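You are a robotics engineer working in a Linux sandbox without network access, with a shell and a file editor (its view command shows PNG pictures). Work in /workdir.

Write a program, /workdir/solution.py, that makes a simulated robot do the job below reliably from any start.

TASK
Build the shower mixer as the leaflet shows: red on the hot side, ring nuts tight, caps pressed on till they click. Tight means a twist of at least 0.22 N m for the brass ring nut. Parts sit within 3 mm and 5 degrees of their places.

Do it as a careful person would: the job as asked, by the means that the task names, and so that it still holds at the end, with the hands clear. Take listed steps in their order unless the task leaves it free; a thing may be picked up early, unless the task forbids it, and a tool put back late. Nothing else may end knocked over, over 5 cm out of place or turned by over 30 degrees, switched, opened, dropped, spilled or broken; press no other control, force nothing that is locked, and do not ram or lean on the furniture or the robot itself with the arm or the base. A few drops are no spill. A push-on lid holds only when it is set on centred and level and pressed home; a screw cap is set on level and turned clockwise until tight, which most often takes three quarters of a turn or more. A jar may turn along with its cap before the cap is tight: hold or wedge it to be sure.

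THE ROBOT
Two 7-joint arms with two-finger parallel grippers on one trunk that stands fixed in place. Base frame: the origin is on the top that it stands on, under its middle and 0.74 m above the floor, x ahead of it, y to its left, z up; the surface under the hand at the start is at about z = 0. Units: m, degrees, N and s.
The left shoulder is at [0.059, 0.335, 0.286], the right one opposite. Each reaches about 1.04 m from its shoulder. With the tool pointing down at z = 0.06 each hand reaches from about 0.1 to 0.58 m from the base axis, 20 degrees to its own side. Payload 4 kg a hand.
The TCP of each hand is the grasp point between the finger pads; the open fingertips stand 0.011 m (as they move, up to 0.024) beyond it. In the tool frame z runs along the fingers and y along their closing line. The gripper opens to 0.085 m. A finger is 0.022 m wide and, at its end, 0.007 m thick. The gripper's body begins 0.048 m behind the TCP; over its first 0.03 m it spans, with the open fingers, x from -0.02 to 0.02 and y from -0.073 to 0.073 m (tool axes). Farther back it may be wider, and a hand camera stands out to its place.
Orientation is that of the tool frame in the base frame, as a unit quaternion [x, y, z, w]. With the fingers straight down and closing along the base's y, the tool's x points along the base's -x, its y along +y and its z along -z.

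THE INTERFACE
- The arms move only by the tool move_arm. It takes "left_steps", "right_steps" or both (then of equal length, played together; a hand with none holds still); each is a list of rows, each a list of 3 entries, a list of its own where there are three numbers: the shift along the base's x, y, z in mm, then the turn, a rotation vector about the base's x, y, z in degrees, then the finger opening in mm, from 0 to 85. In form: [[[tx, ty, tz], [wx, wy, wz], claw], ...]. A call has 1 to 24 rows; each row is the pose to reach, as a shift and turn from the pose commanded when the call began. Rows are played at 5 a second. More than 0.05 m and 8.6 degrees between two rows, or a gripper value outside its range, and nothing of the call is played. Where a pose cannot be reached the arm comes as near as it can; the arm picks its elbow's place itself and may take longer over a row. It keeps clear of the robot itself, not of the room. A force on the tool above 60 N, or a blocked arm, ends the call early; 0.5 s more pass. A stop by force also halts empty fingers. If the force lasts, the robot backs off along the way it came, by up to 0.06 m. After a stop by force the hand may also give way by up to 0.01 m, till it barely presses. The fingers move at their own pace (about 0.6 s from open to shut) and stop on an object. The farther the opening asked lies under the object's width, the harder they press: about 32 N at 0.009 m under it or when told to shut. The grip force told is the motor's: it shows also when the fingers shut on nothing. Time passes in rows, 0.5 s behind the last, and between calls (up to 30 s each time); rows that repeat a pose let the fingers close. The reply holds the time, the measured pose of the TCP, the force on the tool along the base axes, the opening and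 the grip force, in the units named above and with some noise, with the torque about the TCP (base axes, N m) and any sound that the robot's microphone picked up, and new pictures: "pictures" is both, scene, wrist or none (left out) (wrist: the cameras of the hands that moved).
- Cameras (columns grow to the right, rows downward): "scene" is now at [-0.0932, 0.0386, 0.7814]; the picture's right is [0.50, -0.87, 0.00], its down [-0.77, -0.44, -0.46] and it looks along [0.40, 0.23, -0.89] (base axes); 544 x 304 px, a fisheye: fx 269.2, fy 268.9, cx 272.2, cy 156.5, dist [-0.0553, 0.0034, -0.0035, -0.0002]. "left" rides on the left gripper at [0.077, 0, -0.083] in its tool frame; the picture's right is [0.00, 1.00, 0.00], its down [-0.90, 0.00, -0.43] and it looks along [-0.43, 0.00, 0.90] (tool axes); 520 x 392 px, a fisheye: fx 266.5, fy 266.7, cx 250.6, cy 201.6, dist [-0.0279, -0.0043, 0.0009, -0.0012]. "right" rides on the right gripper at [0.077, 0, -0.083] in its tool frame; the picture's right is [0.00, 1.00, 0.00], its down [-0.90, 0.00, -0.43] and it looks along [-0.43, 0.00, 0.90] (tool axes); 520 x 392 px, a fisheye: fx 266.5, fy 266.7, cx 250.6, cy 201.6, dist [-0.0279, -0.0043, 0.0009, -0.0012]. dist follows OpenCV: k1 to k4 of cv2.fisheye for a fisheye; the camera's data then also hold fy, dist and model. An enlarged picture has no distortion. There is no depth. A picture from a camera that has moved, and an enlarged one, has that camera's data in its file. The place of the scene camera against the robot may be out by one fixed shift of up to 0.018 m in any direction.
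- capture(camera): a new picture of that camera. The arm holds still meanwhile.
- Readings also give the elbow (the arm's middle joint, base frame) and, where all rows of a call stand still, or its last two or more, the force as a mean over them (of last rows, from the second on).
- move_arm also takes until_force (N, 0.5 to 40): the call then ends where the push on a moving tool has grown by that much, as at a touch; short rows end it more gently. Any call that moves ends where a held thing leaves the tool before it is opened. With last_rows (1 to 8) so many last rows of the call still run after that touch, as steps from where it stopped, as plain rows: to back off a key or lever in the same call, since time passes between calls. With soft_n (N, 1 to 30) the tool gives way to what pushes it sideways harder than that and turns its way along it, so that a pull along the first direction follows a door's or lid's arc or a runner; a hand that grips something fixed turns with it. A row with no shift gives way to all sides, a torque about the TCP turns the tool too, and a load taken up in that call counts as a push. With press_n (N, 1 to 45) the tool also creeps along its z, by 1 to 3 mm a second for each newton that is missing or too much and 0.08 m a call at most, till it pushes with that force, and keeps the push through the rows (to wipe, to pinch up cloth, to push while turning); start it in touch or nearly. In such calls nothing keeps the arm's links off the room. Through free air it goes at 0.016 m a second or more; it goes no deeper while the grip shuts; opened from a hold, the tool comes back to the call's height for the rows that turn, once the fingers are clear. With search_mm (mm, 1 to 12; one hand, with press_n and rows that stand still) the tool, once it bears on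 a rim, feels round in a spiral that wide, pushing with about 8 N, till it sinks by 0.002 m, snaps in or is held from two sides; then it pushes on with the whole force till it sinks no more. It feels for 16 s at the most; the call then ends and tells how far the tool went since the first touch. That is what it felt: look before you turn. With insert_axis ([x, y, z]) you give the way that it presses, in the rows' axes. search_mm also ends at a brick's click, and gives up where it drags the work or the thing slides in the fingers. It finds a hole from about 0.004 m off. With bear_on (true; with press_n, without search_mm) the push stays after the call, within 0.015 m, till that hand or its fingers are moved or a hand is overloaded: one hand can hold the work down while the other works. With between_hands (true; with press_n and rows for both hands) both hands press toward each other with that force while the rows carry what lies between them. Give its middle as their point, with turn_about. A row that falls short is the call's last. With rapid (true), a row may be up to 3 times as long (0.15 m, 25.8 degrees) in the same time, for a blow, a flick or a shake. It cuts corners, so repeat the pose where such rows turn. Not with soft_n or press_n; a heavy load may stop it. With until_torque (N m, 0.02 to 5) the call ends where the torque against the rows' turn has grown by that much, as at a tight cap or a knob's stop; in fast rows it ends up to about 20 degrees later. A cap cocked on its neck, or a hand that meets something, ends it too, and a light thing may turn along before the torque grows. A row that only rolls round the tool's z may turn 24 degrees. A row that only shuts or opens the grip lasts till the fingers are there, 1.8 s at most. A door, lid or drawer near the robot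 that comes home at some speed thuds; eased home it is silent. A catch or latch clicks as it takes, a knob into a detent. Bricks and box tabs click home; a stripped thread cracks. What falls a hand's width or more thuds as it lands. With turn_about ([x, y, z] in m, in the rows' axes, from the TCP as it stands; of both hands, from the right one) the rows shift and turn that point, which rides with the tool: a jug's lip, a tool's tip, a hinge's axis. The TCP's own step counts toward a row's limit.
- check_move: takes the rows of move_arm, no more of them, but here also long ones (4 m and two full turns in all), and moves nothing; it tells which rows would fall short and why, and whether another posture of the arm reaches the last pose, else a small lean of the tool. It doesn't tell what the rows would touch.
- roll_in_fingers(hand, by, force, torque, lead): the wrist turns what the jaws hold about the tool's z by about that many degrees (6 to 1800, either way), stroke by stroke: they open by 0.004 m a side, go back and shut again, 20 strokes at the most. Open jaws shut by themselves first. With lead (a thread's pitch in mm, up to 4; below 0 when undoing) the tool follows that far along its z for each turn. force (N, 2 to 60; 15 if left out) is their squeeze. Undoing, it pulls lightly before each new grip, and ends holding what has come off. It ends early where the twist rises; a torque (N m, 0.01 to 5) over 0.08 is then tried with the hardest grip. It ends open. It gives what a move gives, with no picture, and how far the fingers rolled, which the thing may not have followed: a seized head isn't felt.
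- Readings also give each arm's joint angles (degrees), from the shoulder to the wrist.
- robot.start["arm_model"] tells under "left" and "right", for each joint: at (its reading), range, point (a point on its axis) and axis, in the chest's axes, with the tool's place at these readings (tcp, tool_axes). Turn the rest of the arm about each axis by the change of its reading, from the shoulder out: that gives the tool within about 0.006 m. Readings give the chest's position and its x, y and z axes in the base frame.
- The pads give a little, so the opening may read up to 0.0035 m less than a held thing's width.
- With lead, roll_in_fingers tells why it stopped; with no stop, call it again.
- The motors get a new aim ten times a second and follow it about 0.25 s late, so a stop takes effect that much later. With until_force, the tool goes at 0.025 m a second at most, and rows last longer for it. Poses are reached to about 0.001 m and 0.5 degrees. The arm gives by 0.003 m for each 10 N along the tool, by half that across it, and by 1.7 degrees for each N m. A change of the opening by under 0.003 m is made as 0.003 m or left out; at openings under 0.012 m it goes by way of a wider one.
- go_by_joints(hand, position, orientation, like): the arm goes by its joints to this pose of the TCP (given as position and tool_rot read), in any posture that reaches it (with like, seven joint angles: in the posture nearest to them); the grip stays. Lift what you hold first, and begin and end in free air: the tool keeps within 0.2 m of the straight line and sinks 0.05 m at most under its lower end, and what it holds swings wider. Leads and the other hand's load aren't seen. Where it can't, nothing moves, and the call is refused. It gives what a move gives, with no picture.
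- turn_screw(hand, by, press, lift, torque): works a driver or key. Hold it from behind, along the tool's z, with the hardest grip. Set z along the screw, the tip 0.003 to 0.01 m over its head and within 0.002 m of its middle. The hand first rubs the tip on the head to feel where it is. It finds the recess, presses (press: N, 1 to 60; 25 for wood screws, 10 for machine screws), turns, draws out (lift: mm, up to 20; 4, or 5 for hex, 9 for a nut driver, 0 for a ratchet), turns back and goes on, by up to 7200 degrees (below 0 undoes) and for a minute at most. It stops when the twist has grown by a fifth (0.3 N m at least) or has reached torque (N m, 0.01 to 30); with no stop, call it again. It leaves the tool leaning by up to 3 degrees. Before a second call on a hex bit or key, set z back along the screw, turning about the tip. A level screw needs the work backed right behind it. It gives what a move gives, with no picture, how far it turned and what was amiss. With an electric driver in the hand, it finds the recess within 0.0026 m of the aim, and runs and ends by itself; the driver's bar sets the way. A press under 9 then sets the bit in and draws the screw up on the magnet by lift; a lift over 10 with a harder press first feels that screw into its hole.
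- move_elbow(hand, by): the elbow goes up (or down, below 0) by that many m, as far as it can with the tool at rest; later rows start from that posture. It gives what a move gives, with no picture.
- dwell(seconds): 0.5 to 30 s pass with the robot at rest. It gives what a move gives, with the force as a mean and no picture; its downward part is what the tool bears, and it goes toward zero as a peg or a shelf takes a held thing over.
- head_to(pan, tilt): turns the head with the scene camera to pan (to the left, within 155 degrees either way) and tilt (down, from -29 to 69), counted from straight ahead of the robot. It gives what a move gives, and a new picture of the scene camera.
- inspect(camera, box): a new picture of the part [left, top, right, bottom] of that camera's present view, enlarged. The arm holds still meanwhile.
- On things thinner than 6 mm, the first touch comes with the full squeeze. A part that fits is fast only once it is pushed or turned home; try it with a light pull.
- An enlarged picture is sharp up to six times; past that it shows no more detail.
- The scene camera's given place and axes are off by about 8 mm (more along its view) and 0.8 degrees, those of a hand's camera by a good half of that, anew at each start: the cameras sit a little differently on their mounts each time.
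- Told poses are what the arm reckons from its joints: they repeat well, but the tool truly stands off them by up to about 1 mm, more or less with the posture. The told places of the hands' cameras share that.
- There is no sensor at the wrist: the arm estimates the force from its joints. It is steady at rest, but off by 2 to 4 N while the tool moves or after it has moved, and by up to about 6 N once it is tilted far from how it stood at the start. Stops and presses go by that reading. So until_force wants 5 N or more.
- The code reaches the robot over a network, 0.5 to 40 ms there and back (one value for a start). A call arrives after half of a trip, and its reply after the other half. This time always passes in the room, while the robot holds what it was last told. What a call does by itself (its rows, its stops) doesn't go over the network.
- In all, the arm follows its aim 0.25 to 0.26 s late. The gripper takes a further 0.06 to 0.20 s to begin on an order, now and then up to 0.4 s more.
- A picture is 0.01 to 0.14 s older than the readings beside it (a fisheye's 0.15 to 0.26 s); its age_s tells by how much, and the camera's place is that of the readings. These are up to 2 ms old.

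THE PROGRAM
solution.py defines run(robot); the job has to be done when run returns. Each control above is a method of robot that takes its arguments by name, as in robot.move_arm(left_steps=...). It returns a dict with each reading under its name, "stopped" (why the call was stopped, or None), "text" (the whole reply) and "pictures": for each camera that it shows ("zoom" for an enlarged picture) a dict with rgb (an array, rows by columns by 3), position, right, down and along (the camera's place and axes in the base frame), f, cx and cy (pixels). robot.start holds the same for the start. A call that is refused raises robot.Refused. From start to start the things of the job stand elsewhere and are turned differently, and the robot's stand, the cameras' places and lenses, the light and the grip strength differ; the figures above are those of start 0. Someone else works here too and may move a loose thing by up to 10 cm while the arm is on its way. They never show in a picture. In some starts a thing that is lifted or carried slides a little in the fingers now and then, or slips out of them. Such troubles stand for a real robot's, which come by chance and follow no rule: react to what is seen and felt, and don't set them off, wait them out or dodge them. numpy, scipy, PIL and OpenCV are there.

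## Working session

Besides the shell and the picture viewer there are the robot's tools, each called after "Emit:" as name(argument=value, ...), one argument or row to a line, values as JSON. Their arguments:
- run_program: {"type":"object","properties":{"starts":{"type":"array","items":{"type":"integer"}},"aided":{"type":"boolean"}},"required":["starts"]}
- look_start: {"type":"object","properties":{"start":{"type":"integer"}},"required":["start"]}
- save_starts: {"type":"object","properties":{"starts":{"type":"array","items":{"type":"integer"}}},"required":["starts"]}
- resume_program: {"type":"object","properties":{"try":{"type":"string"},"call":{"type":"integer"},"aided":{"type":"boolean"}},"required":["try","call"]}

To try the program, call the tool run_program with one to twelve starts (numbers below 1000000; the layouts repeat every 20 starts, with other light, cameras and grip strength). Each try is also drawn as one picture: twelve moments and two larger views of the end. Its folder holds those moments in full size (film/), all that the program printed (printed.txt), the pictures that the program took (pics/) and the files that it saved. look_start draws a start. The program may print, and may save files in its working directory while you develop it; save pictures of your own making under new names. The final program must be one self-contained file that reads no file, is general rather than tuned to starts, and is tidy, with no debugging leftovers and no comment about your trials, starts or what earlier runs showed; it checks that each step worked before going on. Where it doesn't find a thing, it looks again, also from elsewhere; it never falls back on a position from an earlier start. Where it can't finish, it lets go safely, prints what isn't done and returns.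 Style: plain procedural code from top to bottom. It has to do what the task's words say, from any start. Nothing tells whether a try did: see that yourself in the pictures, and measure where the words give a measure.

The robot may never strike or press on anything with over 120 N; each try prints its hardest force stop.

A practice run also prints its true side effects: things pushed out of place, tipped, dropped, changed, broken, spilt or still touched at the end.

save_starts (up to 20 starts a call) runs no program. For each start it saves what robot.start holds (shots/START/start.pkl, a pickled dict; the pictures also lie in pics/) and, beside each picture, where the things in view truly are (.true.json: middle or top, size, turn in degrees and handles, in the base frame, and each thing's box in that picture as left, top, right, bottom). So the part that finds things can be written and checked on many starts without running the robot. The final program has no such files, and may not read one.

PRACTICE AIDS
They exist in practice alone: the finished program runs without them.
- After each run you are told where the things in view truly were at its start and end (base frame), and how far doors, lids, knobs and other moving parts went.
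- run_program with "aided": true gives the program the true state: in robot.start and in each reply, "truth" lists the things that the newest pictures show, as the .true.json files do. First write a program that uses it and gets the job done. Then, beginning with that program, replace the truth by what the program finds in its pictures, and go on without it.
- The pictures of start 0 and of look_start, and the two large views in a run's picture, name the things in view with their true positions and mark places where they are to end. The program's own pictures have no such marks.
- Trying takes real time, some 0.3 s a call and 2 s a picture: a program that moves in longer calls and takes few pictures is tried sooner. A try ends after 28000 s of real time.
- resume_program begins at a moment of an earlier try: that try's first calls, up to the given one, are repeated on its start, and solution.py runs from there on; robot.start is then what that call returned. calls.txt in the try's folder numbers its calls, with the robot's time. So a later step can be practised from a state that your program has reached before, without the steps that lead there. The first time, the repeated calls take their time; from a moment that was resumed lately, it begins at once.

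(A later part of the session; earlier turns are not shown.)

View /workdir/v/a.png

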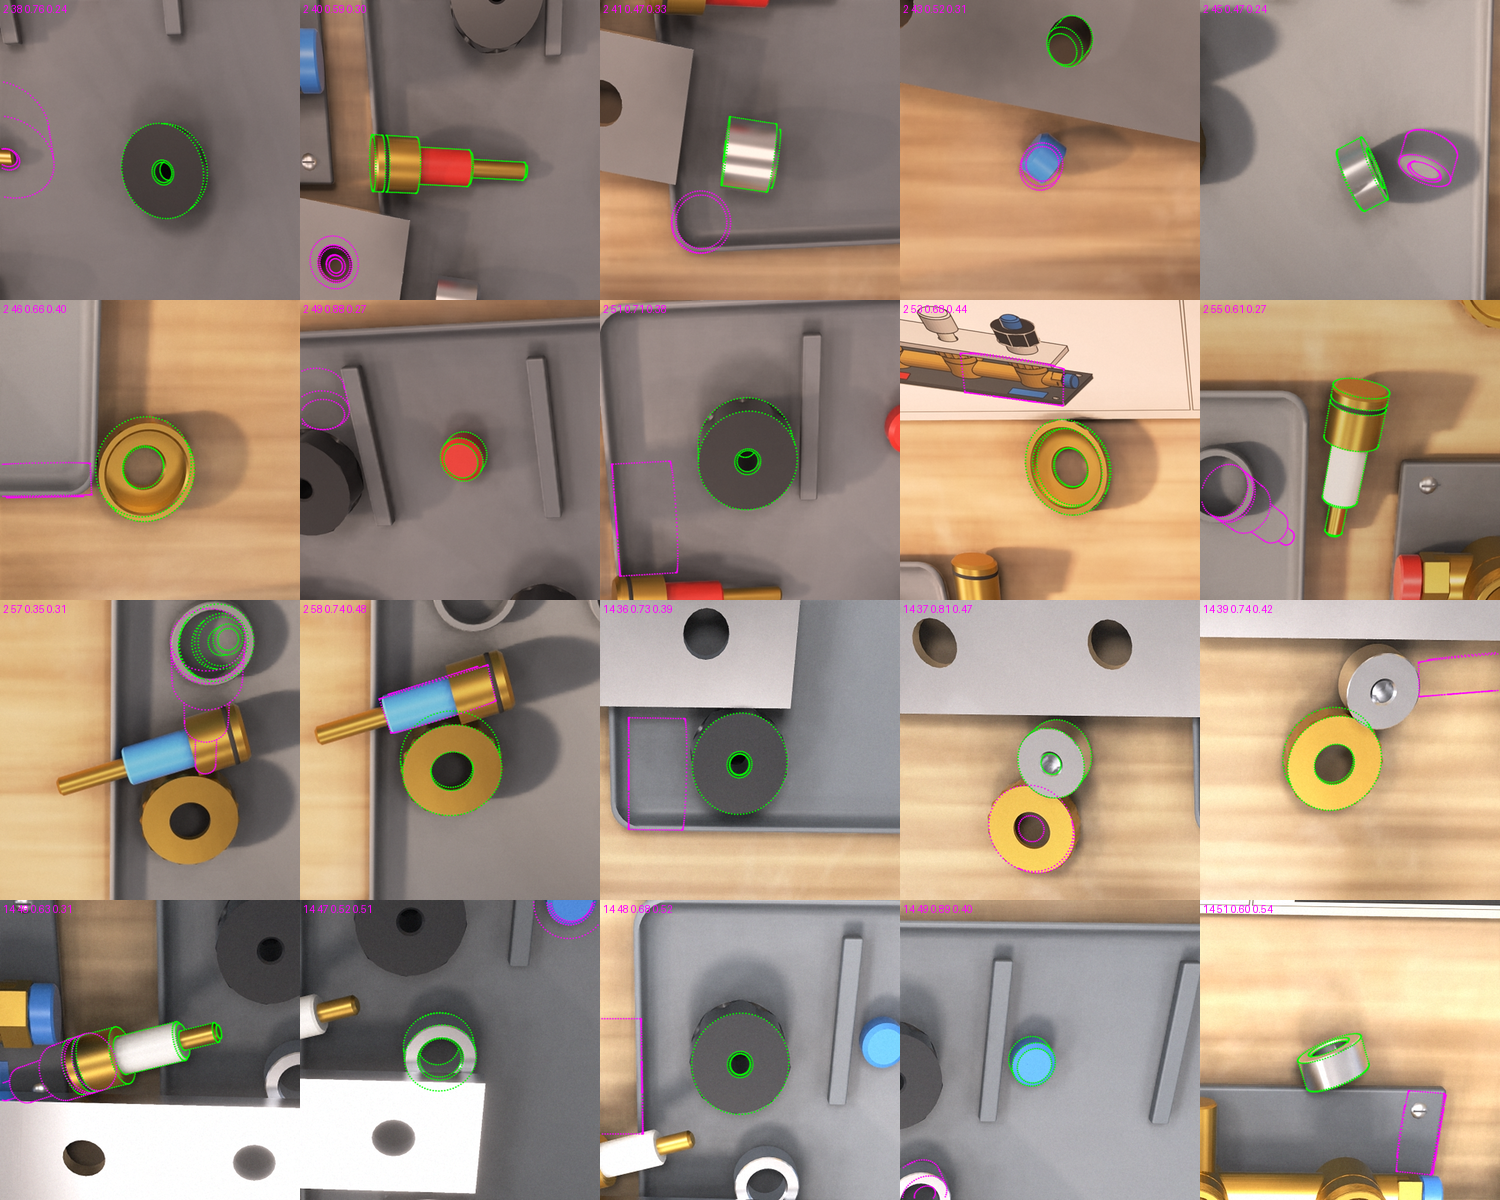

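```bash
cd /workdir; wc -l dev/p_*.py dev_v2_backup/p_*.py; cat dev/build.sh; cat dev/p_head.py dev/p_motion.py
```

```text
   228 dev/p_bench.py
    69 dev/p_head.py
   199 dev/p_motion.py
   331 dev/p_task.py
   406 dev/p_vision.py
   237 dev_v2_backup/p_bench.py
    68 dev_v2_backup/p_head.py
   199 dev_v2_backup/p_motion.py
   331 dev_v2_backup/p_task.py
   315 dev_v2_backup/p_vision.py
  2383 total
#!/bin/bash
# build.sh [final | dev <extra files>]
cd /workdir/dev
if [ "$1" = final ]; then cat p_head.py p_motion.py p_vision.py p_bench.py p_task.py | grep -v '#D$' > ../solution.py
else shift; cat p_head.py p_motion.py p_vision.py p_bench.py p_task.py d_log.py "$@" > ../solution.py; fi
python3 -m py_compile ../solution.py && wc -l ../solution.py
"""Builds the shower mixer in the order of its leaflet, finding and checking every part with the hand cameras."""
import cv2
import numpy as np
from scipy.optimize import least_squares
from scipy.spatial.transform import Rotation

# ---------------------------------------------------------------- the robot (m, degrees)

UP = np.array([0.0, 0.0, 1.0])
LEVEL = np.eye(3)
SHOULDER = {"left": np.array([0.059, 0.335, 0.286]), "right": np.array([0.059, -0.335, 0.286])}
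UPPER_ARM, FOREARM, WRIST = 0.4208, 0.3143, 0.3095
JOINT_RANGE = ([-160, -100, -80, 20, -140, 12, -156], [160, 100, 80, 142.5, 140, 110, 156])
DRAWN_IN = [-2, 0, 127, 0, 55]
CRUISE = 0.19
LEANS = range(0, 46, 5)
CAMERA_AT = np.array([0.077, 0.0, -0.083])

# ---------------------------------------------------------------- the kit (sections in mm)

# Turned parts: the corners (radius, height) that show as edges, then those that close the section.
CARTRIDGE_FOOT = [(12, 0.6), (12, 5.4), (12, 7.4), (12, 22.6), (8, 22.6), (8, 49.5), (7, 50.5), (4, 50.5)]
SECTIONS = {
    "socket": ([(12.4, -1.2), (13.6, 0), (16.3, 0), (16.9, -0.6)], [(16.9, -24), (12.4, -24)]),
    "long cartridge": (CARTRIDGE_FOOT + [(4, 79.3), (2.8, 80.5)], [(0, 80.5), (0, 0)]),
    "short cartridge": (CARTRIDGE_FOOT + [(4, 65.3), (2.8, 66.5)], [(0, 66.5), (0, 0)]),
    "nut": ([(21.2, 0.6), (20.6, 14), (8.8, 14), (8.8, 11), (17.4, 11), (17.4, 0)], []),
    "holder": ([(16.4, 0), (16.4, 8), (13.6, 8), (13.6, 0)], []),
    "hole": ([(9.4, 8), (9.4, 0)], [(28, 0), (28, 8)]),
    "sleeve": ([(15, 0.6), (15, 13.8), (14.5, 14.4), (9.6, 14.4), (8.7, 13.3), (8.7, 1.1), (9.6, 0)], []),
    "handle": ([(21, 0), (21, 22), (5.5, 22), (4.5, 21), (4.5, 1), (5.5, 0)], []),
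    "index cap": ([(4.5, 0.2), (9.5, 0.4), (9.5, 11.1), (7.5, 13.1)], [(0, 13.1), (0, 8), (4.5, 8)]),
    "diverter cap": ([(4.5, 0.2), (15, 0.6), (15, 22.3), (12.9, 24.4)], [(0, 24.4), (0, 16), (4.5, 16)]),
}
# The circles by which a part is spotted in an overview.
RINGS = {"socket": [(13.0, -0.6), (16.6, 0)], "long cartridge": [(12, 22.6), (8, 49.5), (3.6, 79.8)],
         "short cartridge": [(12, 22.6), (8, 49.5), (3.6, 65.8)], "nut": [(8.8, 14), (20.8, 14)], "hole": [(9.4, 8)],
         "sleeve": [(9.2, 14), (14.7, 14)], "handle": [(5, 21.5), (21, 22)], "index cap": [(9.5, 11.1), (7.5, 13.1)],
         "diverter cap": [(15, 22.3), (12.9, 24.4)]}
SPACING = 0.075
SOCKET_TOP = 0.058
# Things with three openings in a row, and outlines that are rectangles: length, width, height.
ROWS = {"body": "socket", "plate": "hole"}
RECTANGLES = {"plate": (0.224, 0.056, 0.008), "small tray": (0.2, 0.22, 0.0), "large tray": (0.26, 0.24, 0.0)}
TRAY_FLOOR = 0.004
LEAFLET_TOP = 0.275
COLOURS = {"long cartridge": ("red", "blue"), "short cartridge": ("plain",), "nut": ("brass",), "index cap": ("red", "blue")}
# For each part (m): the width gripped, the fingertips' height over its foot, and the height of its foot
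# where it first comes to rest on the mixer and where it is home.
HANDLING = {"long cartridge": (0.016, 0.024, 0.053, 0.036), "short cartridge": (0.016, 0.024, 0.053, 0.036),
            "nut": (0.043, 0.003, 0.0528, 0.048), "plate": (0.056, -0.002, 0.0623, 0.0623),
            "sleeve": (0.03, 0.003, 0.0708, 0.0708), "handle": (0.043, 0.006, 0.0865, 0.0865),
            "index cap": (0.019, 0.0025, 0.1099, 0.1087), "diverter cap": (0.03, 0.006, 0.0879, 0.0867)}
ONE_WAY_UP = ("nut", "index cap", "diverter cap")
NUT_TORQUE, NUT_PITCH = 0.45, 1.6
HOT, MIDDLE, COLD = 1, 0, -1
LEAFLET = [("red cartridge", "long cartridge", "red", HOT), ("white cartridge", "short cartridge", "plain", MIDDLE),
           ("blue cartridge", "long cartridge", "blue", COLD), ("hot ring nut", "nut", "brass", HOT),
           ("middle ring nut", "nut", "brass", MIDDLE), ("cold ring nut", "nut", "brass", COLD),
           ("cover plate", "plate", "plain", MIDDLE), ("hot sleeve", "sleeve", "plain", HOT),
           ("cold sleeve", "sleeve", "plain", COLD), ("hot handle", "handle", "plain", HOT),
           ("cold handle", "handle", "plain", COLD), ("red index cap", "index cap", "red", HOT),
           ("blue index cap", "index cap", "blue", COLD), ("diverter cap", "diverter cap", "plain", MIDDLE)]

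state = {}


class CannotFinish(Exception):
    """The job cannot be carried on."""


# ---------------------------------------------------------------- moving

def call(control, **arguments):
    """Runs one control of the robot and keeps its readings."""
    reply = getattr(state["robot"], control)(**arguments)
    if "left_position" in reply:
        state["now"] = reply
    state["aim"].pop(arguments.get("hand"), None)
    state["clicks"] += "snap" in reply["text"] or "click" in reply["text"]
    return reply


def reading(hand, name):
    return np.array(state["now"][f"{hand}_{name}"], float)


def tool_pose(hand):
    return reading(hand, "position"), Rotation.from_quat(reading(hand, "tool_rot")).as_matrix()


def attitude(heading, lean=0.0):
    """Tool axes with the camera toward heading; a positive lean raises the camera."""
    return Rotation.from_euler("ZYX", [heading, -lean, 180], degrees=True).as_matrix()


def posture(hand, position, axes, swivel):
    """The joint angles that give this tool pose, with the elbow swivelled by so much from straight up."""
    wrist = position - WRIST * axes[:, 2] - SHOULDER[hand]
    reach = np.linalg.norm(wrist)
    elbow = np.arccos(np.clip((reach ** 2 - UPPER_ARM ** 2 - FOREARM ** 2) / (2 * UPPER_ARM * FOREARM), -1, 1))
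    lift = np.arccos(wrist[2] / reach) - np.angle(UPPER_ARM + FOREARM * np.exp(1j * elbow))
    upper = Rotation.from_rotvec(np.radians(swivel) * wrist / reach) * Rotation.from_euler("ZY", [np.arctan2(wrist[1], wrist[0]), lift])
    lower = upper * Rotation.from_euler("Y", elbow)

    def three_joints(turn, sign):
        return [np.arctan2(sign * turn[1, 2], sign * turn[0, 2]), sign * np.arccos(np.clip(turn[2, 2], -1, 1)),
                np.arctan2(sign * turn[2, 1], -sign * turn[2, 0])]

    joints = np.r_[three_joints(upper.as_matrix(), np.sign(lift)), elbow, three_joints(lower.as_matrix().T @ axes * [-1, -1, 1], 1)]
    side = np.sign(SHOULDER[hand][1])
    return np.degrees(joints) * [-side, 1, side, 1, side, 1, side]


def pose_of(hand, joints):
    """The tool pose that these joint angles give."""
    side = np.sign(SHOULDER[hand][1])
    upper = Rotation.from_euler("ZYZ", [-side * joints[0], joints[1], side * joints[2]], degrees=True)
    lower = upper * Rotation.from_euler("Y", joints[3], degrees=True)
    tool = lower * Rotation.from_euler("ZYZ", [side * joints[4], joints[5], 180 + side * joints[6]], degrees=True)
    return SHOULDER[hand] + upper.apply(UPPER_ARM * UP) + lower.apply(FOREARM * UP) + tool.apply(WRIST * UP), tool.as_matrix()


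def posture_for(hand, *poses):
    """The joint angles at the first pose, from which the arm can go on to the others; None if there are none."""
    points = np.array([position - back * axes[:, 2] for position, axes in poses for back in (0, WRIST)])
    if np.linalg.norm((points - SHOULDER[hand] * [1, -1, 1])[:, :2], axis=1).min() < 0.195:
        return None
    for swivel in (0, 10, -10, 20, -20, 30, -30):
        postures = np.array([posture(hand, *pose, swivel) for pose in poses])
        within = (postures > JOINT_RANGE[0]) & (postures < JOINT_RANGE[1])
        if within.all() and np.ptp(postures, axis=0).max() < 70:
            return postures[0]
        if not within[:, 3].all():
            break
    return None


def turn_between(first, second):
    return Rotation.from_matrix(second @ first.T).as_rotvec(degrees=True)


def keep_aim(hand, position, axes):
    """Tells whether the hand is at this pose and, if so, notes it as the commanded one, from which rows count."""
    reached = tool_pose(hand)
    shift, turn = reached[0] - position, turn_between(axes, reached[1])
    if np.linalg.norm(shift) < 0.0015 and np.linalg.norm(turn) < 1.2:
        state["aim"][hand] = (position + 0.3 * shift, Rotation.from_rotvec(0.3 * turn, degrees=True).as_matrix() @ axes)
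    return np.linalg.norm(shift) < 0.003 and np.linalg.norm(turn) < 2


def play(hand, poses, **options):
    """Plays tool poses as rows."""
    opening = float(state["opening"][hand] * 1000)
    for first in range(0, len(poses), 24):
        position, axes = state["aim"].pop(hand, None) or tool_pose(hand)
        rows = [[((p - position) * 1000).tolist(), turn_between(axes, a).tolist(), opening]
                for p, a in poses[first:first + 24]]
        reply = call("move_arm", **{f"{hand}_steps": rows}, **options)
        if reply["stopped"] or "press_n" in options or not keep_aim(hand, *poses[first:first + 24][-1]):
            break
    return reply


def eased(count):
    steps = np.arange(1, count + 1) / count
    return 0.5 * steps + 0.25 * (1 - np.cos(np.pi * steps))


def line(hand, position, axes=None, step=0.03, hold=1, **options):
    """Moves the TCP along a straight line."""
    start, start_axes = tool_pose(hand)
    turn = np.zeros(3) if axes is None else turn_between(start_axes, axes)
    count = int(max(np.linalg.norm(position - start) / step, np.linalg.norm(turn) / 6)) + 1
    poses = [(start + s * (position - start), Rotation.from_rotvec(s * turn, degrees=True).as_matrix() @ start_axes)
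             for s in eased(count)]
    return play(hand, poses + poses[-1:] * hold, **options)


def rise(hand, height=CRUISE):
    for _ in range(2):
        position = reading(hand, "position")
        if position[2] < height - 0.004:
            line(hand, np.r_[position[:2], height], step=0.025, hold=0)


def leaflet_at(height):
    """How far ahead the room is free at this height: all behind the kit counts as taken by the leaflet."""
    return state["body"][0][0] + 0.118 + 0.5 * height


def clearance(hand, joints):
    """The hand's room before the leaflet and the height of its TCP."""
    position, axes = pose_of(hand, joints)
    points = position + np.array([[-0.115, 0, 0.03], [0.115, 0, 0.03], [0, 0, 0.05], CAMERA_AT, [0, 0, -WRIST]]) @ axes.T
    gaps = np.maximum(leaflet_at(points[:, 2]) - points[:, 0], points[:, 2] - LEAFLET_TOP) - [0.02, 0.02, 0.05, 0.05, 0.06]
    return np.array([min(gaps.min(), 0.01), min(position[2], CRUISE - 0.005)])


def route(hand, goal):
    """The postures to pass on the way to goal: straight there if that is clear, else with the arm drawn in."""
    start = reading(hand, "joint angles")
    needed = np.minimum(clearance(hand, start), clearance(hand, goal)) - 0.003
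    routes = []
    for shares in ([], [0.5], [0.75], [0.25], [1], [0], [0.25, 0.75], [0, 1]):
        stops = [start + share * (goal - start) for share in shares]
        stops = [start] + [np.r_[stop[0], DRAWN_IN, stop[6]] for stop in stops] + [goal]
        worst = min((clearance(hand, joints) - needed).min() for leg in zip(stops, stops[1:]) for joints in np.linspace(*leg, 12))
        routes.append((worst, stops[1:]))
        if worst >= 0:
            break
    return max(routes, key=lambda found: found[0])[1]


def cruise(hand, position, axes):
    """Rises and goes by the joints to a pose. Tells whether the hand got there."""
    goal = posture_for(hand, (position, axes))
    if goal is None:
        return False
    rise(hand)
    stops = route(hand, goal)
    for joints, pose in zip(stops, [pose_of(hand, stop) for stop in stops[:-1]] + [(position, axes)]):
        try:
            reply = call("go_by_joints", hand=hand, position=pose[0].tolist(), like=joints.tolist(),
                         orientation=Rotation.from_matrix(pose[1]).as_quat().tolist())
        except state["robot"].Refused:
            return False
        if reply["stopped"]:
            return False
    return keep_aim(hand, position, axes)


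def travel(hand, position, axes):
    """Goes to a pose high over the bench, with the other hand out of the way."""
    for other in SHOULDER:
        if other != hand:
            park(other)
    state["parked"].discard(hand)
    return cruise(hand, position, axes)


def park(hand):
    side = np.sign(SHOULDER[hand][1])
    if hand not in state["parked"] and cruise(hand, SHOULDER[hand] + [0.26, 0.27 * side, 0.06], attitude(20 * side)):
        state["parked"].add(hand)


def set_opening(hand, opening, rows=2):
    state["opening"][hand] = opening
    return call("move_arm", **{f"{hand}_steps": [[[0, 0, 0], [0, 0, 0], opening * 1000]] * rows})


def tip_reach(opening):
    """How far the fingertips stand beyond the TCP."""
    return float(np.interp(opening, [0, 0.016, 0.03, 0.043, 0.056, 0.085], [0.0241, 0.0244, 0.0236, 0.0222, 0.0199, 0.011]))


def hand_boxes(opening):
    """The hand as boxes (low corner, high corner) in the tool's axes; the fingers come first."""
    tip, half = tip_reach(opening), opening / 2
    boxes = []
    for side in (1, -1):
        for width, thickness, front, back in ((0.011, 0.0075, 0, 0.007), (0.011, 0.014, 0.007, 0.04), (0.015, 0.035, 0.04, 0.072)):
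            corners = np.array([[-width, side * half, tip - back], [width, side * (half + thickness), tip - front]])
            boxes.append(np.sort(corners, axis=0))
    boxes.append(np.array([[-0.02, -0.073, -0.085], [0.02, 0.073, -0.048]]))
    boxes.append(np.array([[-0.06, -0.04, -0.14], [0.1, 0.04, -0.08]]))
    return boxes
```

```bash
cd /workdir; cat dev/p_vision.py
```

```text
# ---------------------------------------------------------------- pictures

def camera_of(picture, mount):
    """The picture's camera, corrected by how the camera really sits on its mount."""
    axes = Rotation.from_matrix(np.array([picture["right"], picture["down"], picture["along"]], float).T).as_matrix()
    return {"origin": np.array(picture["position"]) + axes @ mount[:3],
            "axes": axes @ Rotation.from_rotvec(mount[3:]).as_matrix(),
            "focal": np.array([picture["f"], picture.get("fy", picture["f"])]),
            "middle": np.array([picture["cx"], picture["cy"]]), "dist": picture.get("dist")}


def project(camera, points):
    local = (points - camera["origin"]) @ camera["axes"]
    if camera["dist"] is None:
        scale = 1 / np.maximum(local[..., 2], 1e-3)
    else:
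        radius = np.hypot(local[..., 0], local[..., 1]) + 1e-12
        angle = np.arctan2(radius, local[..., 2])
        scale = angle * np.polyval(np.r_[camera["dist"][::-1], 1], angle ** 2) / radius
    return camera["middle"] + camera["focal"] * local[..., :2] * scale[..., None]


def edge_map(rgb, faintest=1.6):
    """Thin edges, as the cosine and sine of twice the direction of their normal."""
    image = cv2.GaussianBlur(rgb.astype(np.float32), (0, 0), 1.0)
    gx, gy = cv2.Sobel(image, -1, 1, 0) / 8, cv2.Sobel(image, -1, 0, 1) / 8
    a, b = (gx * gx - gy * gy).mean(2), (2 * gx * gy).mean(2)
    power, angle = np.hypot(a, b), 0.5 * np.arctan2(b, a)
    rows, columns = np.indices(power.shape, dtype=np.float32)
    ahead, behind = (cv2.remap(power, columns + s * np.cos(angle), rows + s * np.sin(angle), cv2.INTER_LINEAR,
                               borderMode=cv2.BORDER_REPLICATE) for s in (1, -1))
    weight = ((power >= ahead) & (power > behind)) / (power + faintest ** 2)
    return np.dstack([weight * a, weight * b]).astype(np.float32)


def make_view(hand, picture, tool, opening):
    view = camera_of(picture, state["mount"][hand])
    view.update(picture=picture, rgb=picture["rgb"], edges=edge_map(picture["rgb"]), blurred={}, hand=hand, tool=tool, opening=opening)
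    return view


def take_view(hand, point, radius):
    """An enlarged picture of what lies within radius of the point, taken once the arm has come to rest."""
    call("dwell", seconds=0.5)
    position, axes = tool_pose(hand)
    start = state["start"]["pictures"][hand]
    start_axes = Rotation.from_quat(state["start"][f"{hand}_tool_rot"]).as_matrix()
    wide = camera_of(start, state["mount"][hand])
    wide["origin"] = position + axes @ start_axes.T @ (wide["origin"] - state["start"][f"{hand}_position"])
    wide["axes"] = axes @ start_axes.T @ wide["axes"]
    half = max(np.arctan(radius / np.linalg.norm(point - wide["origin"])) * start["f"], 36)
    size = np.array(start["rgb"].shape[1::-1])
    middle = np.clip(project(wide, point), 10, size - 10)
    box = np.r_[np.maximum(middle - half, 0), np.minimum(middle + half, size)]
    picture = call("inspect", camera=hand, box=[int(v) for v in box])["pictures"]["zoom"]
    return make_view(hand, picture, (position, axes), float(reading(hand, "width")))


def pixel_size(view, point):
    return np.linalg.norm(point - view["origin"]) / view["focal"][0]


def blurred(view, blur):
    if blur not in view["blurred"]:
        view["blurred"][blur] = cv2.GaussianBlur(view["edges"], (0, 0), blur) * blur * 2.5
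    return view["blurred"][blur]


def doubled(normals):
    """Directions in the form that an edge map holds them."""
    across, down = normals[..., 0], normals[..., 1]
    return np.stack([across ** 2 - down ** 2, 2 * across * down], -1)


def agreement(view, pixels, normals, blur):
    """How well the picture's edges agree (-1 to 1) with edges of these normals at these pixels."""
    grid = pixels.reshape(-1, pixels.shape[-2], 2).astype(np.float32)
    found = cv2.remap(blurred(view, blur), grid, None, cv2.INTER_LINEAR).reshape(pixels.shape)
    return np.clip(np.einsum("...k,...k", found, doubled(normals)), -1, 1)


# ---------------------------------------------------------------- models of the parts

def height_of(shape):
    return 0.008 if shape == "plate" else max(height for _, height in SECTIONS[shape][0]) / 1000


def radius_of(shape):
    """How far a part reaches from its middle."""
    return 0.115 if shape == "plate" else max(max(radius for radius, _ in SECTIONS[shape][0]) / 1000, height_of(shape) / 2)


def middle_of(shape, pose):
    return pose[0] + height_of(shape) / 2 * pose[1][:, 2]


def tilt_of(axes):
    return np.degrees(np.arccos(np.clip(axes[2, 2], -1, 1)))


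def upended(shape, pose):
    """The pose of a part in the same place with its ends exchanged."""
    return pose[0] + height_of(shape) * pose[1][:, 2], pose[1] * [-1, 1, -1]


def solids_of(shape):
    """The turned sections that make up a shape, with their offsets."""
    if shape in ROWS:
        return [(ROWS[shape], np.array([k * SPACING, 0, 0])) for k in (-1, 0, 1)]
    return [(shape, np.zeros(3))] if shape in SECTIONS else []


def section_mask(name):
    """The inside of a section on a grid of 0.1 mm, heights counted from -30 mm."""
    masks = state.setdefault("masks", {})
    if name not in masks:
        corners = np.array(SECTIONS[name][0] + SECTIONS[name][1])
        mask = cv2.fillPoly(np.zeros((1200, 300), np.uint8), [np.round((corners + [0, 30]) * 10).astype(np.int32)], 1)
        masks[name] = cv2.erode(mask, np.ones((5, 5), np.uint8)).astype(bool)
    return masks[name]


def hidden(view, points, things):
    """Which points lie behind the hand or behind one of the things (shape, pose)."""
    rays = view["origin"] - points
    rays /= np.linalg.norm(rays, axis=1, keepdims=True)
    result = np.zeros(len(points), bool)
    position, axes = view["tool"]
    starts, directions = (points - position) @ axes, rays @ axes + 1e-12
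    for low, high in hand_boxes(view["opening"])[:-1]:
        first, second = (low - starts) / directions, (high - starts) / directions
        result |= np.maximum(np.minimum(first, second).max(1), 0.001) < np.maximum(first, second).min(1)
    for shape, (position, axes) in things:
        for name, offset in solids_of(shape):
            starts, directions = (points - position) @ axes - offset, rays @ axes
            nearest = np.clip(-(starts[:, :2] * directions[:, :2]).sum(1) / ((directions[:, :2] ** 2).sum(1) + 1e-9), 0, 0.1)
            near = ~result & (np.linalg.norm(starts[:, :2] + nearest[:, None] * directions[:, :2], axis=1) < 0.029)
            path = starts[near, None] + np.arange(0.0006, 0.1, 0.0008)[:, None] * directions[near, None]
            radius = np.minimum(np.hypot(path[..., 0], path[..., 1]) * 1e4, 299).astype(int)
            result[near] = section_mask(name)[np.clip(path[..., 2] * 1e4 + 300, 0, 1199).astype(int), radius].any(1)
    return result


def outline(view, shape, pose, among=()):
    """Points on the visible edges of a shape and the edges' directions, in the shape's own axes."""
    position, axes = pose
    eye = (view["origin"] - position) @ axes
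    points, tangents, lines = [], [], []
    for name, offset in solids_of(shape):
        corners = np.array(SECTIONS[name][0]) / 1000
        for radius, height in corners:
            angle = np.linspace(0, 2 * np.pi, int(24 + radius * 3500), endpoint=False)
            points.append(offset + np.c_[radius * np.cos(angle), radius * np.sin(angle), np.full(len(angle), height)])
            tangents.append(np.c_[-np.sin(angle), np.cos(angle), 0 * angle])
        toward = eye - offset
        for (radius, low), (next_radius, high) in zip(corners, corners[1:]):
            if abs(radius - next_radius) < 0.001 and high > low + 0.002 and np.hypot(*toward[:2]) > 2 * radius:
                for side in (1, -1):
                    angle = np.arctan2(toward[1], toward[0]) + side * np.arccos(radius / np.hypot(*toward[:2]))
                    outward = np.array([np.cos(angle), np.sin(angle), 0])
                    lines.append((offset + radius * outward + low * UP, offset + next_radius * outward + high * UP,
                                  0.001 * np.linalg.norm(toward) / np.hypot(*toward[:2])))
    if shape in RECTANGLES:
        length, width, height = RECTANGLES[shape]
        corners = np.array([[x * length / 2, y * width / 2, height] for x, y in ((1, 1), (-1, 1), (-1, -1), (1, -1))])
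        lines += [(corners[k - 1], corners[k], 0.003) for k in range(4)]
    for first, last, pitch in lines:
        count = int(np.linalg.norm(last - first) / pitch) + 1
        points.append(first + (np.arange(count)[:, None] + 0.5) / count * (last - first))
        tangents.append(np.tile((last - first) / np.linalg.norm(last - first), (count, 1)))
    points, tangents = np.concatenate(points), np.concatenate(tangents)
    placed = position + points @ axes.T
    pixels = project(view, placed)
    inside = ((pixels > 3) & (pixels < np.array(view["rgb"].shape[1::-1]) - 4)).all(1)
    seen = inside & ~hidden(view, placed, [(shape, pose), *among])
    return points[seen], tangents[seen]


def draw(view, pose, points, tangents):
    """Pixels and normals of an outline."""
    placed = pose[0] + points @ pose[1].T
    pixels = project(view, placed)
    along = project(view, placed + 1e-4 * tangents @ pose[1].T) - pixels
    along /= np.linalg.norm(along, axis=-1, keepdims=True) + 1e-12
    return pixels, np.stack([-along[..., 1], along[..., 0]], -1)


def search(view, shape, pose, directions, span, among=()):
    """The best of the poses shifted by up to span along two directions, and how well it agrees."""
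    points, tangents = outline(view, shape, pose, among)
    if len(points) < 20:
        return pose, 0.0
    every = len(points) // 130 + 1
    points, tangents = points[::every], tangents[::every]
    normals = draw(view, pose, points, tangents)[1]
    pixel = pixel_size(view, pose[0])
    blur = float(np.clip(round(span / pixel / 30), 1.5, 4))
    steps = np.linspace(-span, span, 2 * min(int(span / pixel / blur) + 1, 40) + 1)
    shifts = np.stack(np.meshgrid(steps, steps), -1).reshape(-1, 2) @ np.asarray(directions)
    scores = agreement(view, project(view, pose[0] + shifts[:, None] + points @ pose[1].T), normals, blur).mean(1)
    return (pose[0] + shifts[scores.argmax()], pose[1]), float(scores.max())


def refine(view, shape, pose, slack, frame=LEVEL, among=()):
    """Fits the outline to the nearest edges. Slack is the doubt in the pose: 3 shifts, 3 turns about the frame's axes."""
    def posed(x):
        shift, turn = frame @ (x[:3] * slack[:3]), frame @ (x[3:] * slack[3:])
        return pose[0] + shift, Rotation.from_rotvec(turn, degrees=True).as_matrix() @ pose[1]

    x = np.zeros(6)
    for window in (4, 3, 2, 2, 1.5, 1.5, 1.2):
        if window in (4, 2):
            points, tangents = outline(view, shape, posed(x), among)
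            if len(points) < 20:
                return pose, 0.0
        pixels, normals = draw(view, posed(x), points, tangents)
        offsets = np.arange(-2 * window, 2 * window + 0.1, 0.25)
        found = agreement(view, pixels[:, None] + offsets[:, None] * normals[:, None], normals[:, None], 0.9)
        best = (found * np.exp(-0.5 * (offsets / (2 * window)) ** 2)).argmax(1)
        near = np.maximum(found, 0) ** 2 * (np.abs(offsets - offsets[best, None]) < 1.3)
        error = (near * offsets).sum(1) / (near.sum(1) + 1e-9)
        weight = np.maximum(found[np.arange(len(best)), best], 0) ** 2 / (1 + (error / window) ** 2) ** 2
        weight *= 40 / len(points)
        slope = np.stack([((draw(view, posed(x + 0.01 * unit), points, tangents)[0] - pixels) * normals).sum(1) / 0.01
                          for unit in np.eye(6)], 1)
        x += np.linalg.solve(slope.T @ (slope * weight[:, None]) + np.eye(6), slope.T @ (weight * error) - x)
    return posed(x), float(agreement(view, *draw(view, posed(x), points, tangents), 1.2).mean())


def best_of(fits):
    return max(fits, key=lambda fit: fit[1])


def locate(view, shape, pose, span, slack, frame=LEVEL, among=()):
    """Searches for a shape near a pose and fits it; a long thing is also tried turned a little either way."""
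    turns = np.arange(-3, 4) * slack[5] if shape in ROWS else [0]
    start, _ = best_of(search(view, shape, (pose[0], turned(turn) @ pose[1]), frame.T[:2], span, among) for turn in turns)
    return refine(view, shape, start, slack, frame, among)


def ring_map(view, name, height, middle, span, pitch):
    """Seen from above round middle: how well a section's level circles agree at each place, if it stands at height."""
    steps = np.arange(-span, span, pitch)
    east, north = np.meshgrid(middle[0] + steps, middle[1] + steps)
    total, length = 0, 0
    for radius, rise in np.array(RINGS[name]) / 1000:
        pixels = project(view, np.dstack([east, north, np.full(east.shape, height + rise)])).astype(np.float32)
        edges = edge_map(cv2.remap(view["rgb"], pixels, None, cv2.INTER_LINEAR, borderMode=cv2.BORDER_REPLICATE))
        reach = int(radius / pitch) + 4
        y, x = np.mgrid[-reach:reach + 1, -reach:reach + 1]
        ring, angle = np.exp(-0.5 * (np.hypot(x, y) - radius / pitch) ** 2 / 0.8), 2 * np.arctan2(y, x)
        total = total + (cv2.filter2D(edges[..., 0], -1, ring * np.cos(angle)) + cv2.filter2D(edges[..., 1], -1, ring * np.sin(angle)))
        length += 2 * np.pi * radius / pitch
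    return total / length, east, north


def peaks(scores, count):
    tops = np.argwhere(scores == cv2.dilate(scores, np.ones((15, 15), np.uint8)))
    return [tuple(top) for top in tops[np.argsort(-scores[tops[:, 0], tops[:, 1]])[:count]]]


def turned(yaw):
    return Rotation.from_euler("z", yaw, degrees=True).as_matrix()


def yaw_of(axes):
    return np.degrees(np.arctan2(-axes[0, 1], axes[1, 1]))


def row_guesses(view, shape, height, middle, span):
    """Likely poses of a thing with three openings in a row."""
    pitch = max(pixel_size(view, middle), span / 330)
    rings, east, north = ring_map(view, ROWS[shape], height, middle, span, pitch)
    spread = cv2.dilate(rings, np.ones((5, 5), np.uint8))
    angles = np.radians(np.arange(0, 180, 0.5))
    guesses = []
    for top in peaks(rings, 12):
        ends = [(np.array(top[::-1]) + side * SPACING / pitch * np.c_[np.cos(angles), np.sin(angles)]) for side in (1, -1)]
        first, second = (cv2.remap(spread + 0.2 * rings, end[None].astype(np.float32), None, cv2.INTER_LINEAR)[0] for end in ends)
        scores = rings[top] + first + second + np.minimum(first, second)
        guesses.append((scores.max(), (np.array([east[top], north[top], height]), turned(np.degrees(angles[scores.argmax()])))))
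    return [pose for _, pose in sorted(guesses, key=lambda guess: -guess[0])[:3]]


def tint_at(view, points):
    pixels = project(view, np.asarray(points))[None].astype(np.float32)
    return np.median(cv2.remap(view["rgb"], pixels, None, cv2.INTER_LINEAR)[0], axis=0).astype(float)


def colour_at(view, points):
    """Names the colour that the picture shows at these points."""
    red, green, blue = tint_at(view, points) / state["grey"][view["hand"]]
    if red > 1.3 * green and green - blue < 0.35 * (red - blue):
        return "red"
    if blue > 1.3 * red and blue > red + 25:
        return "blue"
    return "brass" if red > 1.5 * blue else "plain"


def colour_of(view, shape, pose):
    """The colour of a cartridge's collar or of another part's top."""
    position, axes = pose
    if "cartridge" in shape:
        toward = (view["origin"] - position) @ axes * [1, 1, 0]
        toward /= np.linalg.norm(toward) + 1e-9
        spots = [0.008 * toward + height * UP for height in (0.03, 0.036, 0.042, 0.047)] + [0.006 * toward + 0.0505 * UP]
    else:
        top = max(height for _, height in SECTIONS[shape][0])
        radius = max(radius for radius, height in SECTIONS[shape][0] if height == top) - 2.5
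        spots = [np.array([radius * np.cos(angle), radius * np.sin(angle), top]) / 1000 for angle in range(6)]
    return colour_at(view, position + np.array(spots) @ axes.T)


def stem_shows(view, shape, pose):
    """Tells a cartridge from an empty holder."""
    points, tangents = outline(view, shape, pose)
    stem = points[:, 2] > 0.052
    return stem.sum() > 10 and agreement(view, *draw(view, pose, points[stem], tangents[stem]), 1.2).mean() > 0.3


def spot_parts(view, middle, span):
    """Everything round middle that looks like a loose part, as (score, shape, colour, pose)."""
    found = []
    pitch = max(0.8 * pixel_size(view, middle), span / 330)
    for shape in RINGS:
        if shape in ROWS.values():
            continue
        rings, east, north = ring_map(view, shape, 0.003, middle, span, pitch)
        for top in peaks(rings, 7):
            guess = (np.array([east[top], north[top], 0.003]), LEVEL)
            if rings[top] > 0.15:
                pose, score = refine(view, shape, guess, (0.003, 0.003, 0.0015, 0, 0, 0))
                if "cartridge" not in shape or stem_shows(view, shape, pose):
                    found.append((score + 0.5 * rings[top], shape, colour_of(view, shape, pose), pose))
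    for guess in row_guesses(view, "plate", 0.011, middle, span):
        pose, score = refine(view, "plate", guess, (0.003, 0.003, 0.003, 0, 0, 2))
        found.append((1.5 * score, "plate", "plain", pose))
    return found


def ways_to_lie(shape):
    """Attitudes in which a fallen part may have come to rest."""
    ways = []
    for tilt in (0, 12, 24) if shape == "plate" else range(0, 127 if "cartridge" in shape else 181, 18):
        count = int(1600 * radius_of(shape) * (1 if shape == "plate" else np.sin(np.radians(tilt)))) + 1
        ways += [Rotation.from_euler("ZY", [360 * k / count, tilt], degrees=True).as_matrix() for k in range(count)]
    return ways


def even_weights(normals):
    """Weights under which all directions of an outline count about alike."""
    weights = np.exp(3 * doubled(normals) @ doubled(normals).T).mean(1) ** -0.8
    return weights / weights.sum()


def fit_fallen(view, shape, pose, tries):
    """Fits a part that may lie at any tilt, starting again and again from round the best pose, either way up."""
    frame = Rotation.align_vectors([pose[0] - view["origin"]], [UP])[0].as_matrix()
    chance, best = np.random.default_rng(0), (pose, 0.0)
    for attempt in range(tries):
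        shake = chance.normal(size=6) * (attempt // 2 > 0) * chance.uniform(0.3, 1)
        axes = Rotation.from_rotvec(shake[3:] * min(0.003 / radius_of(shape), 0.2)).as_matrix() @ best[0][1]
        middle = middle_of(shape, best[0]) + frame @ (shake[:3] * [0.0007, 0.0007, 0.012])
        pose = (middle - height_of(shape) / 2 * axes[:, 2], axes)
        if attempt % 2 and shape in ONE_WAY_UP:
            pose = upended(shape, pose)
        pose, score = refine(view, shape, pose, (0.004, 0.004, 0.02, 10, 10, 10), frame)
        if score:
            pixels, normals = draw(view, pose, *outline(view, shape, pose))
            best = best_of([best, (pose, agreement(view, pixels, normals, 1.2) @ even_weights(normals))])
    return best


def spot_fallen(view, shape, middle):
    """The fits of a part at the places in an enlarged picture that look most like it, whichever way it lies."""
    edges = np.clip(blurred(view, 4)[::3, ::3], -1, 1)
    ways, sight_line = ways_to_lie(shape), middle - view["origin"]
    best, guess = np.zeros(edges.shape[:2]), np.zeros((*edges.shape[:2], 2))
    for index, axes in enumerate(ways):
        pose = (middle - height_of(shape) / 2 * axes[:, 2], axes)
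        pixels, normals = draw(view, pose, *outline(view, shape, pose))
        for share in (1.0, 0.92, 0.84) if len(pixels) > 20 else ():
            offsets = np.round((pixels - project(view, middle)) / share / 3).astype(int)
            reach = np.abs(offsets).max()
            stamp = np.zeros((2 * reach + 1, 2 * reach + 1, 2), np.float32)
            np.add.at(stamp, tuple(reach + offsets.T[::-1]), doubled(normals) * even_weights(normals)[:, None])
            scores = sum(cv2.filter2D(edges[..., k], -1, stamp[..., k], borderType=cv2.BORDER_CONSTANT) for k in (0, 1))
            guess[scores > best] = index, share
            best = np.maximum(best, scores)
    fits = []
    for top in peaks(best, 4):
        ray = view["axes"] @ np.r_[(3 * np.array(top[::-1]) - view["middle"]) / view["focal"], 1]
        swing = Rotation.align_vectors([ray], [sight_line])[0].as_matrix()
        axes = swing @ ways[int(guess[top][0])]
        foot = view["origin"] + guess[top][1] * swing @ sight_line - height_of(shape) / 2 * axes[:, 2]
        fits.append(fit_fallen(view, shape, (foot, axes), 24) + (best[top],))
    return sorted(fits, key=lambda fit: -fit[1])


def spot_tray(view, shape, middle, yaw):
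    """The best fit of a tray's rim near middle."""
    pose, _ = best_of(search(view, shape, (np.r_[middle[:2], 0.011], turned(yaw + turn)), LEVEL[:2], 0.09)
                      for turn in range(-20, 21, 2))
    return refine(view, shape, pose, (0.003, 0.003, 0, 0, 0, 2))
```

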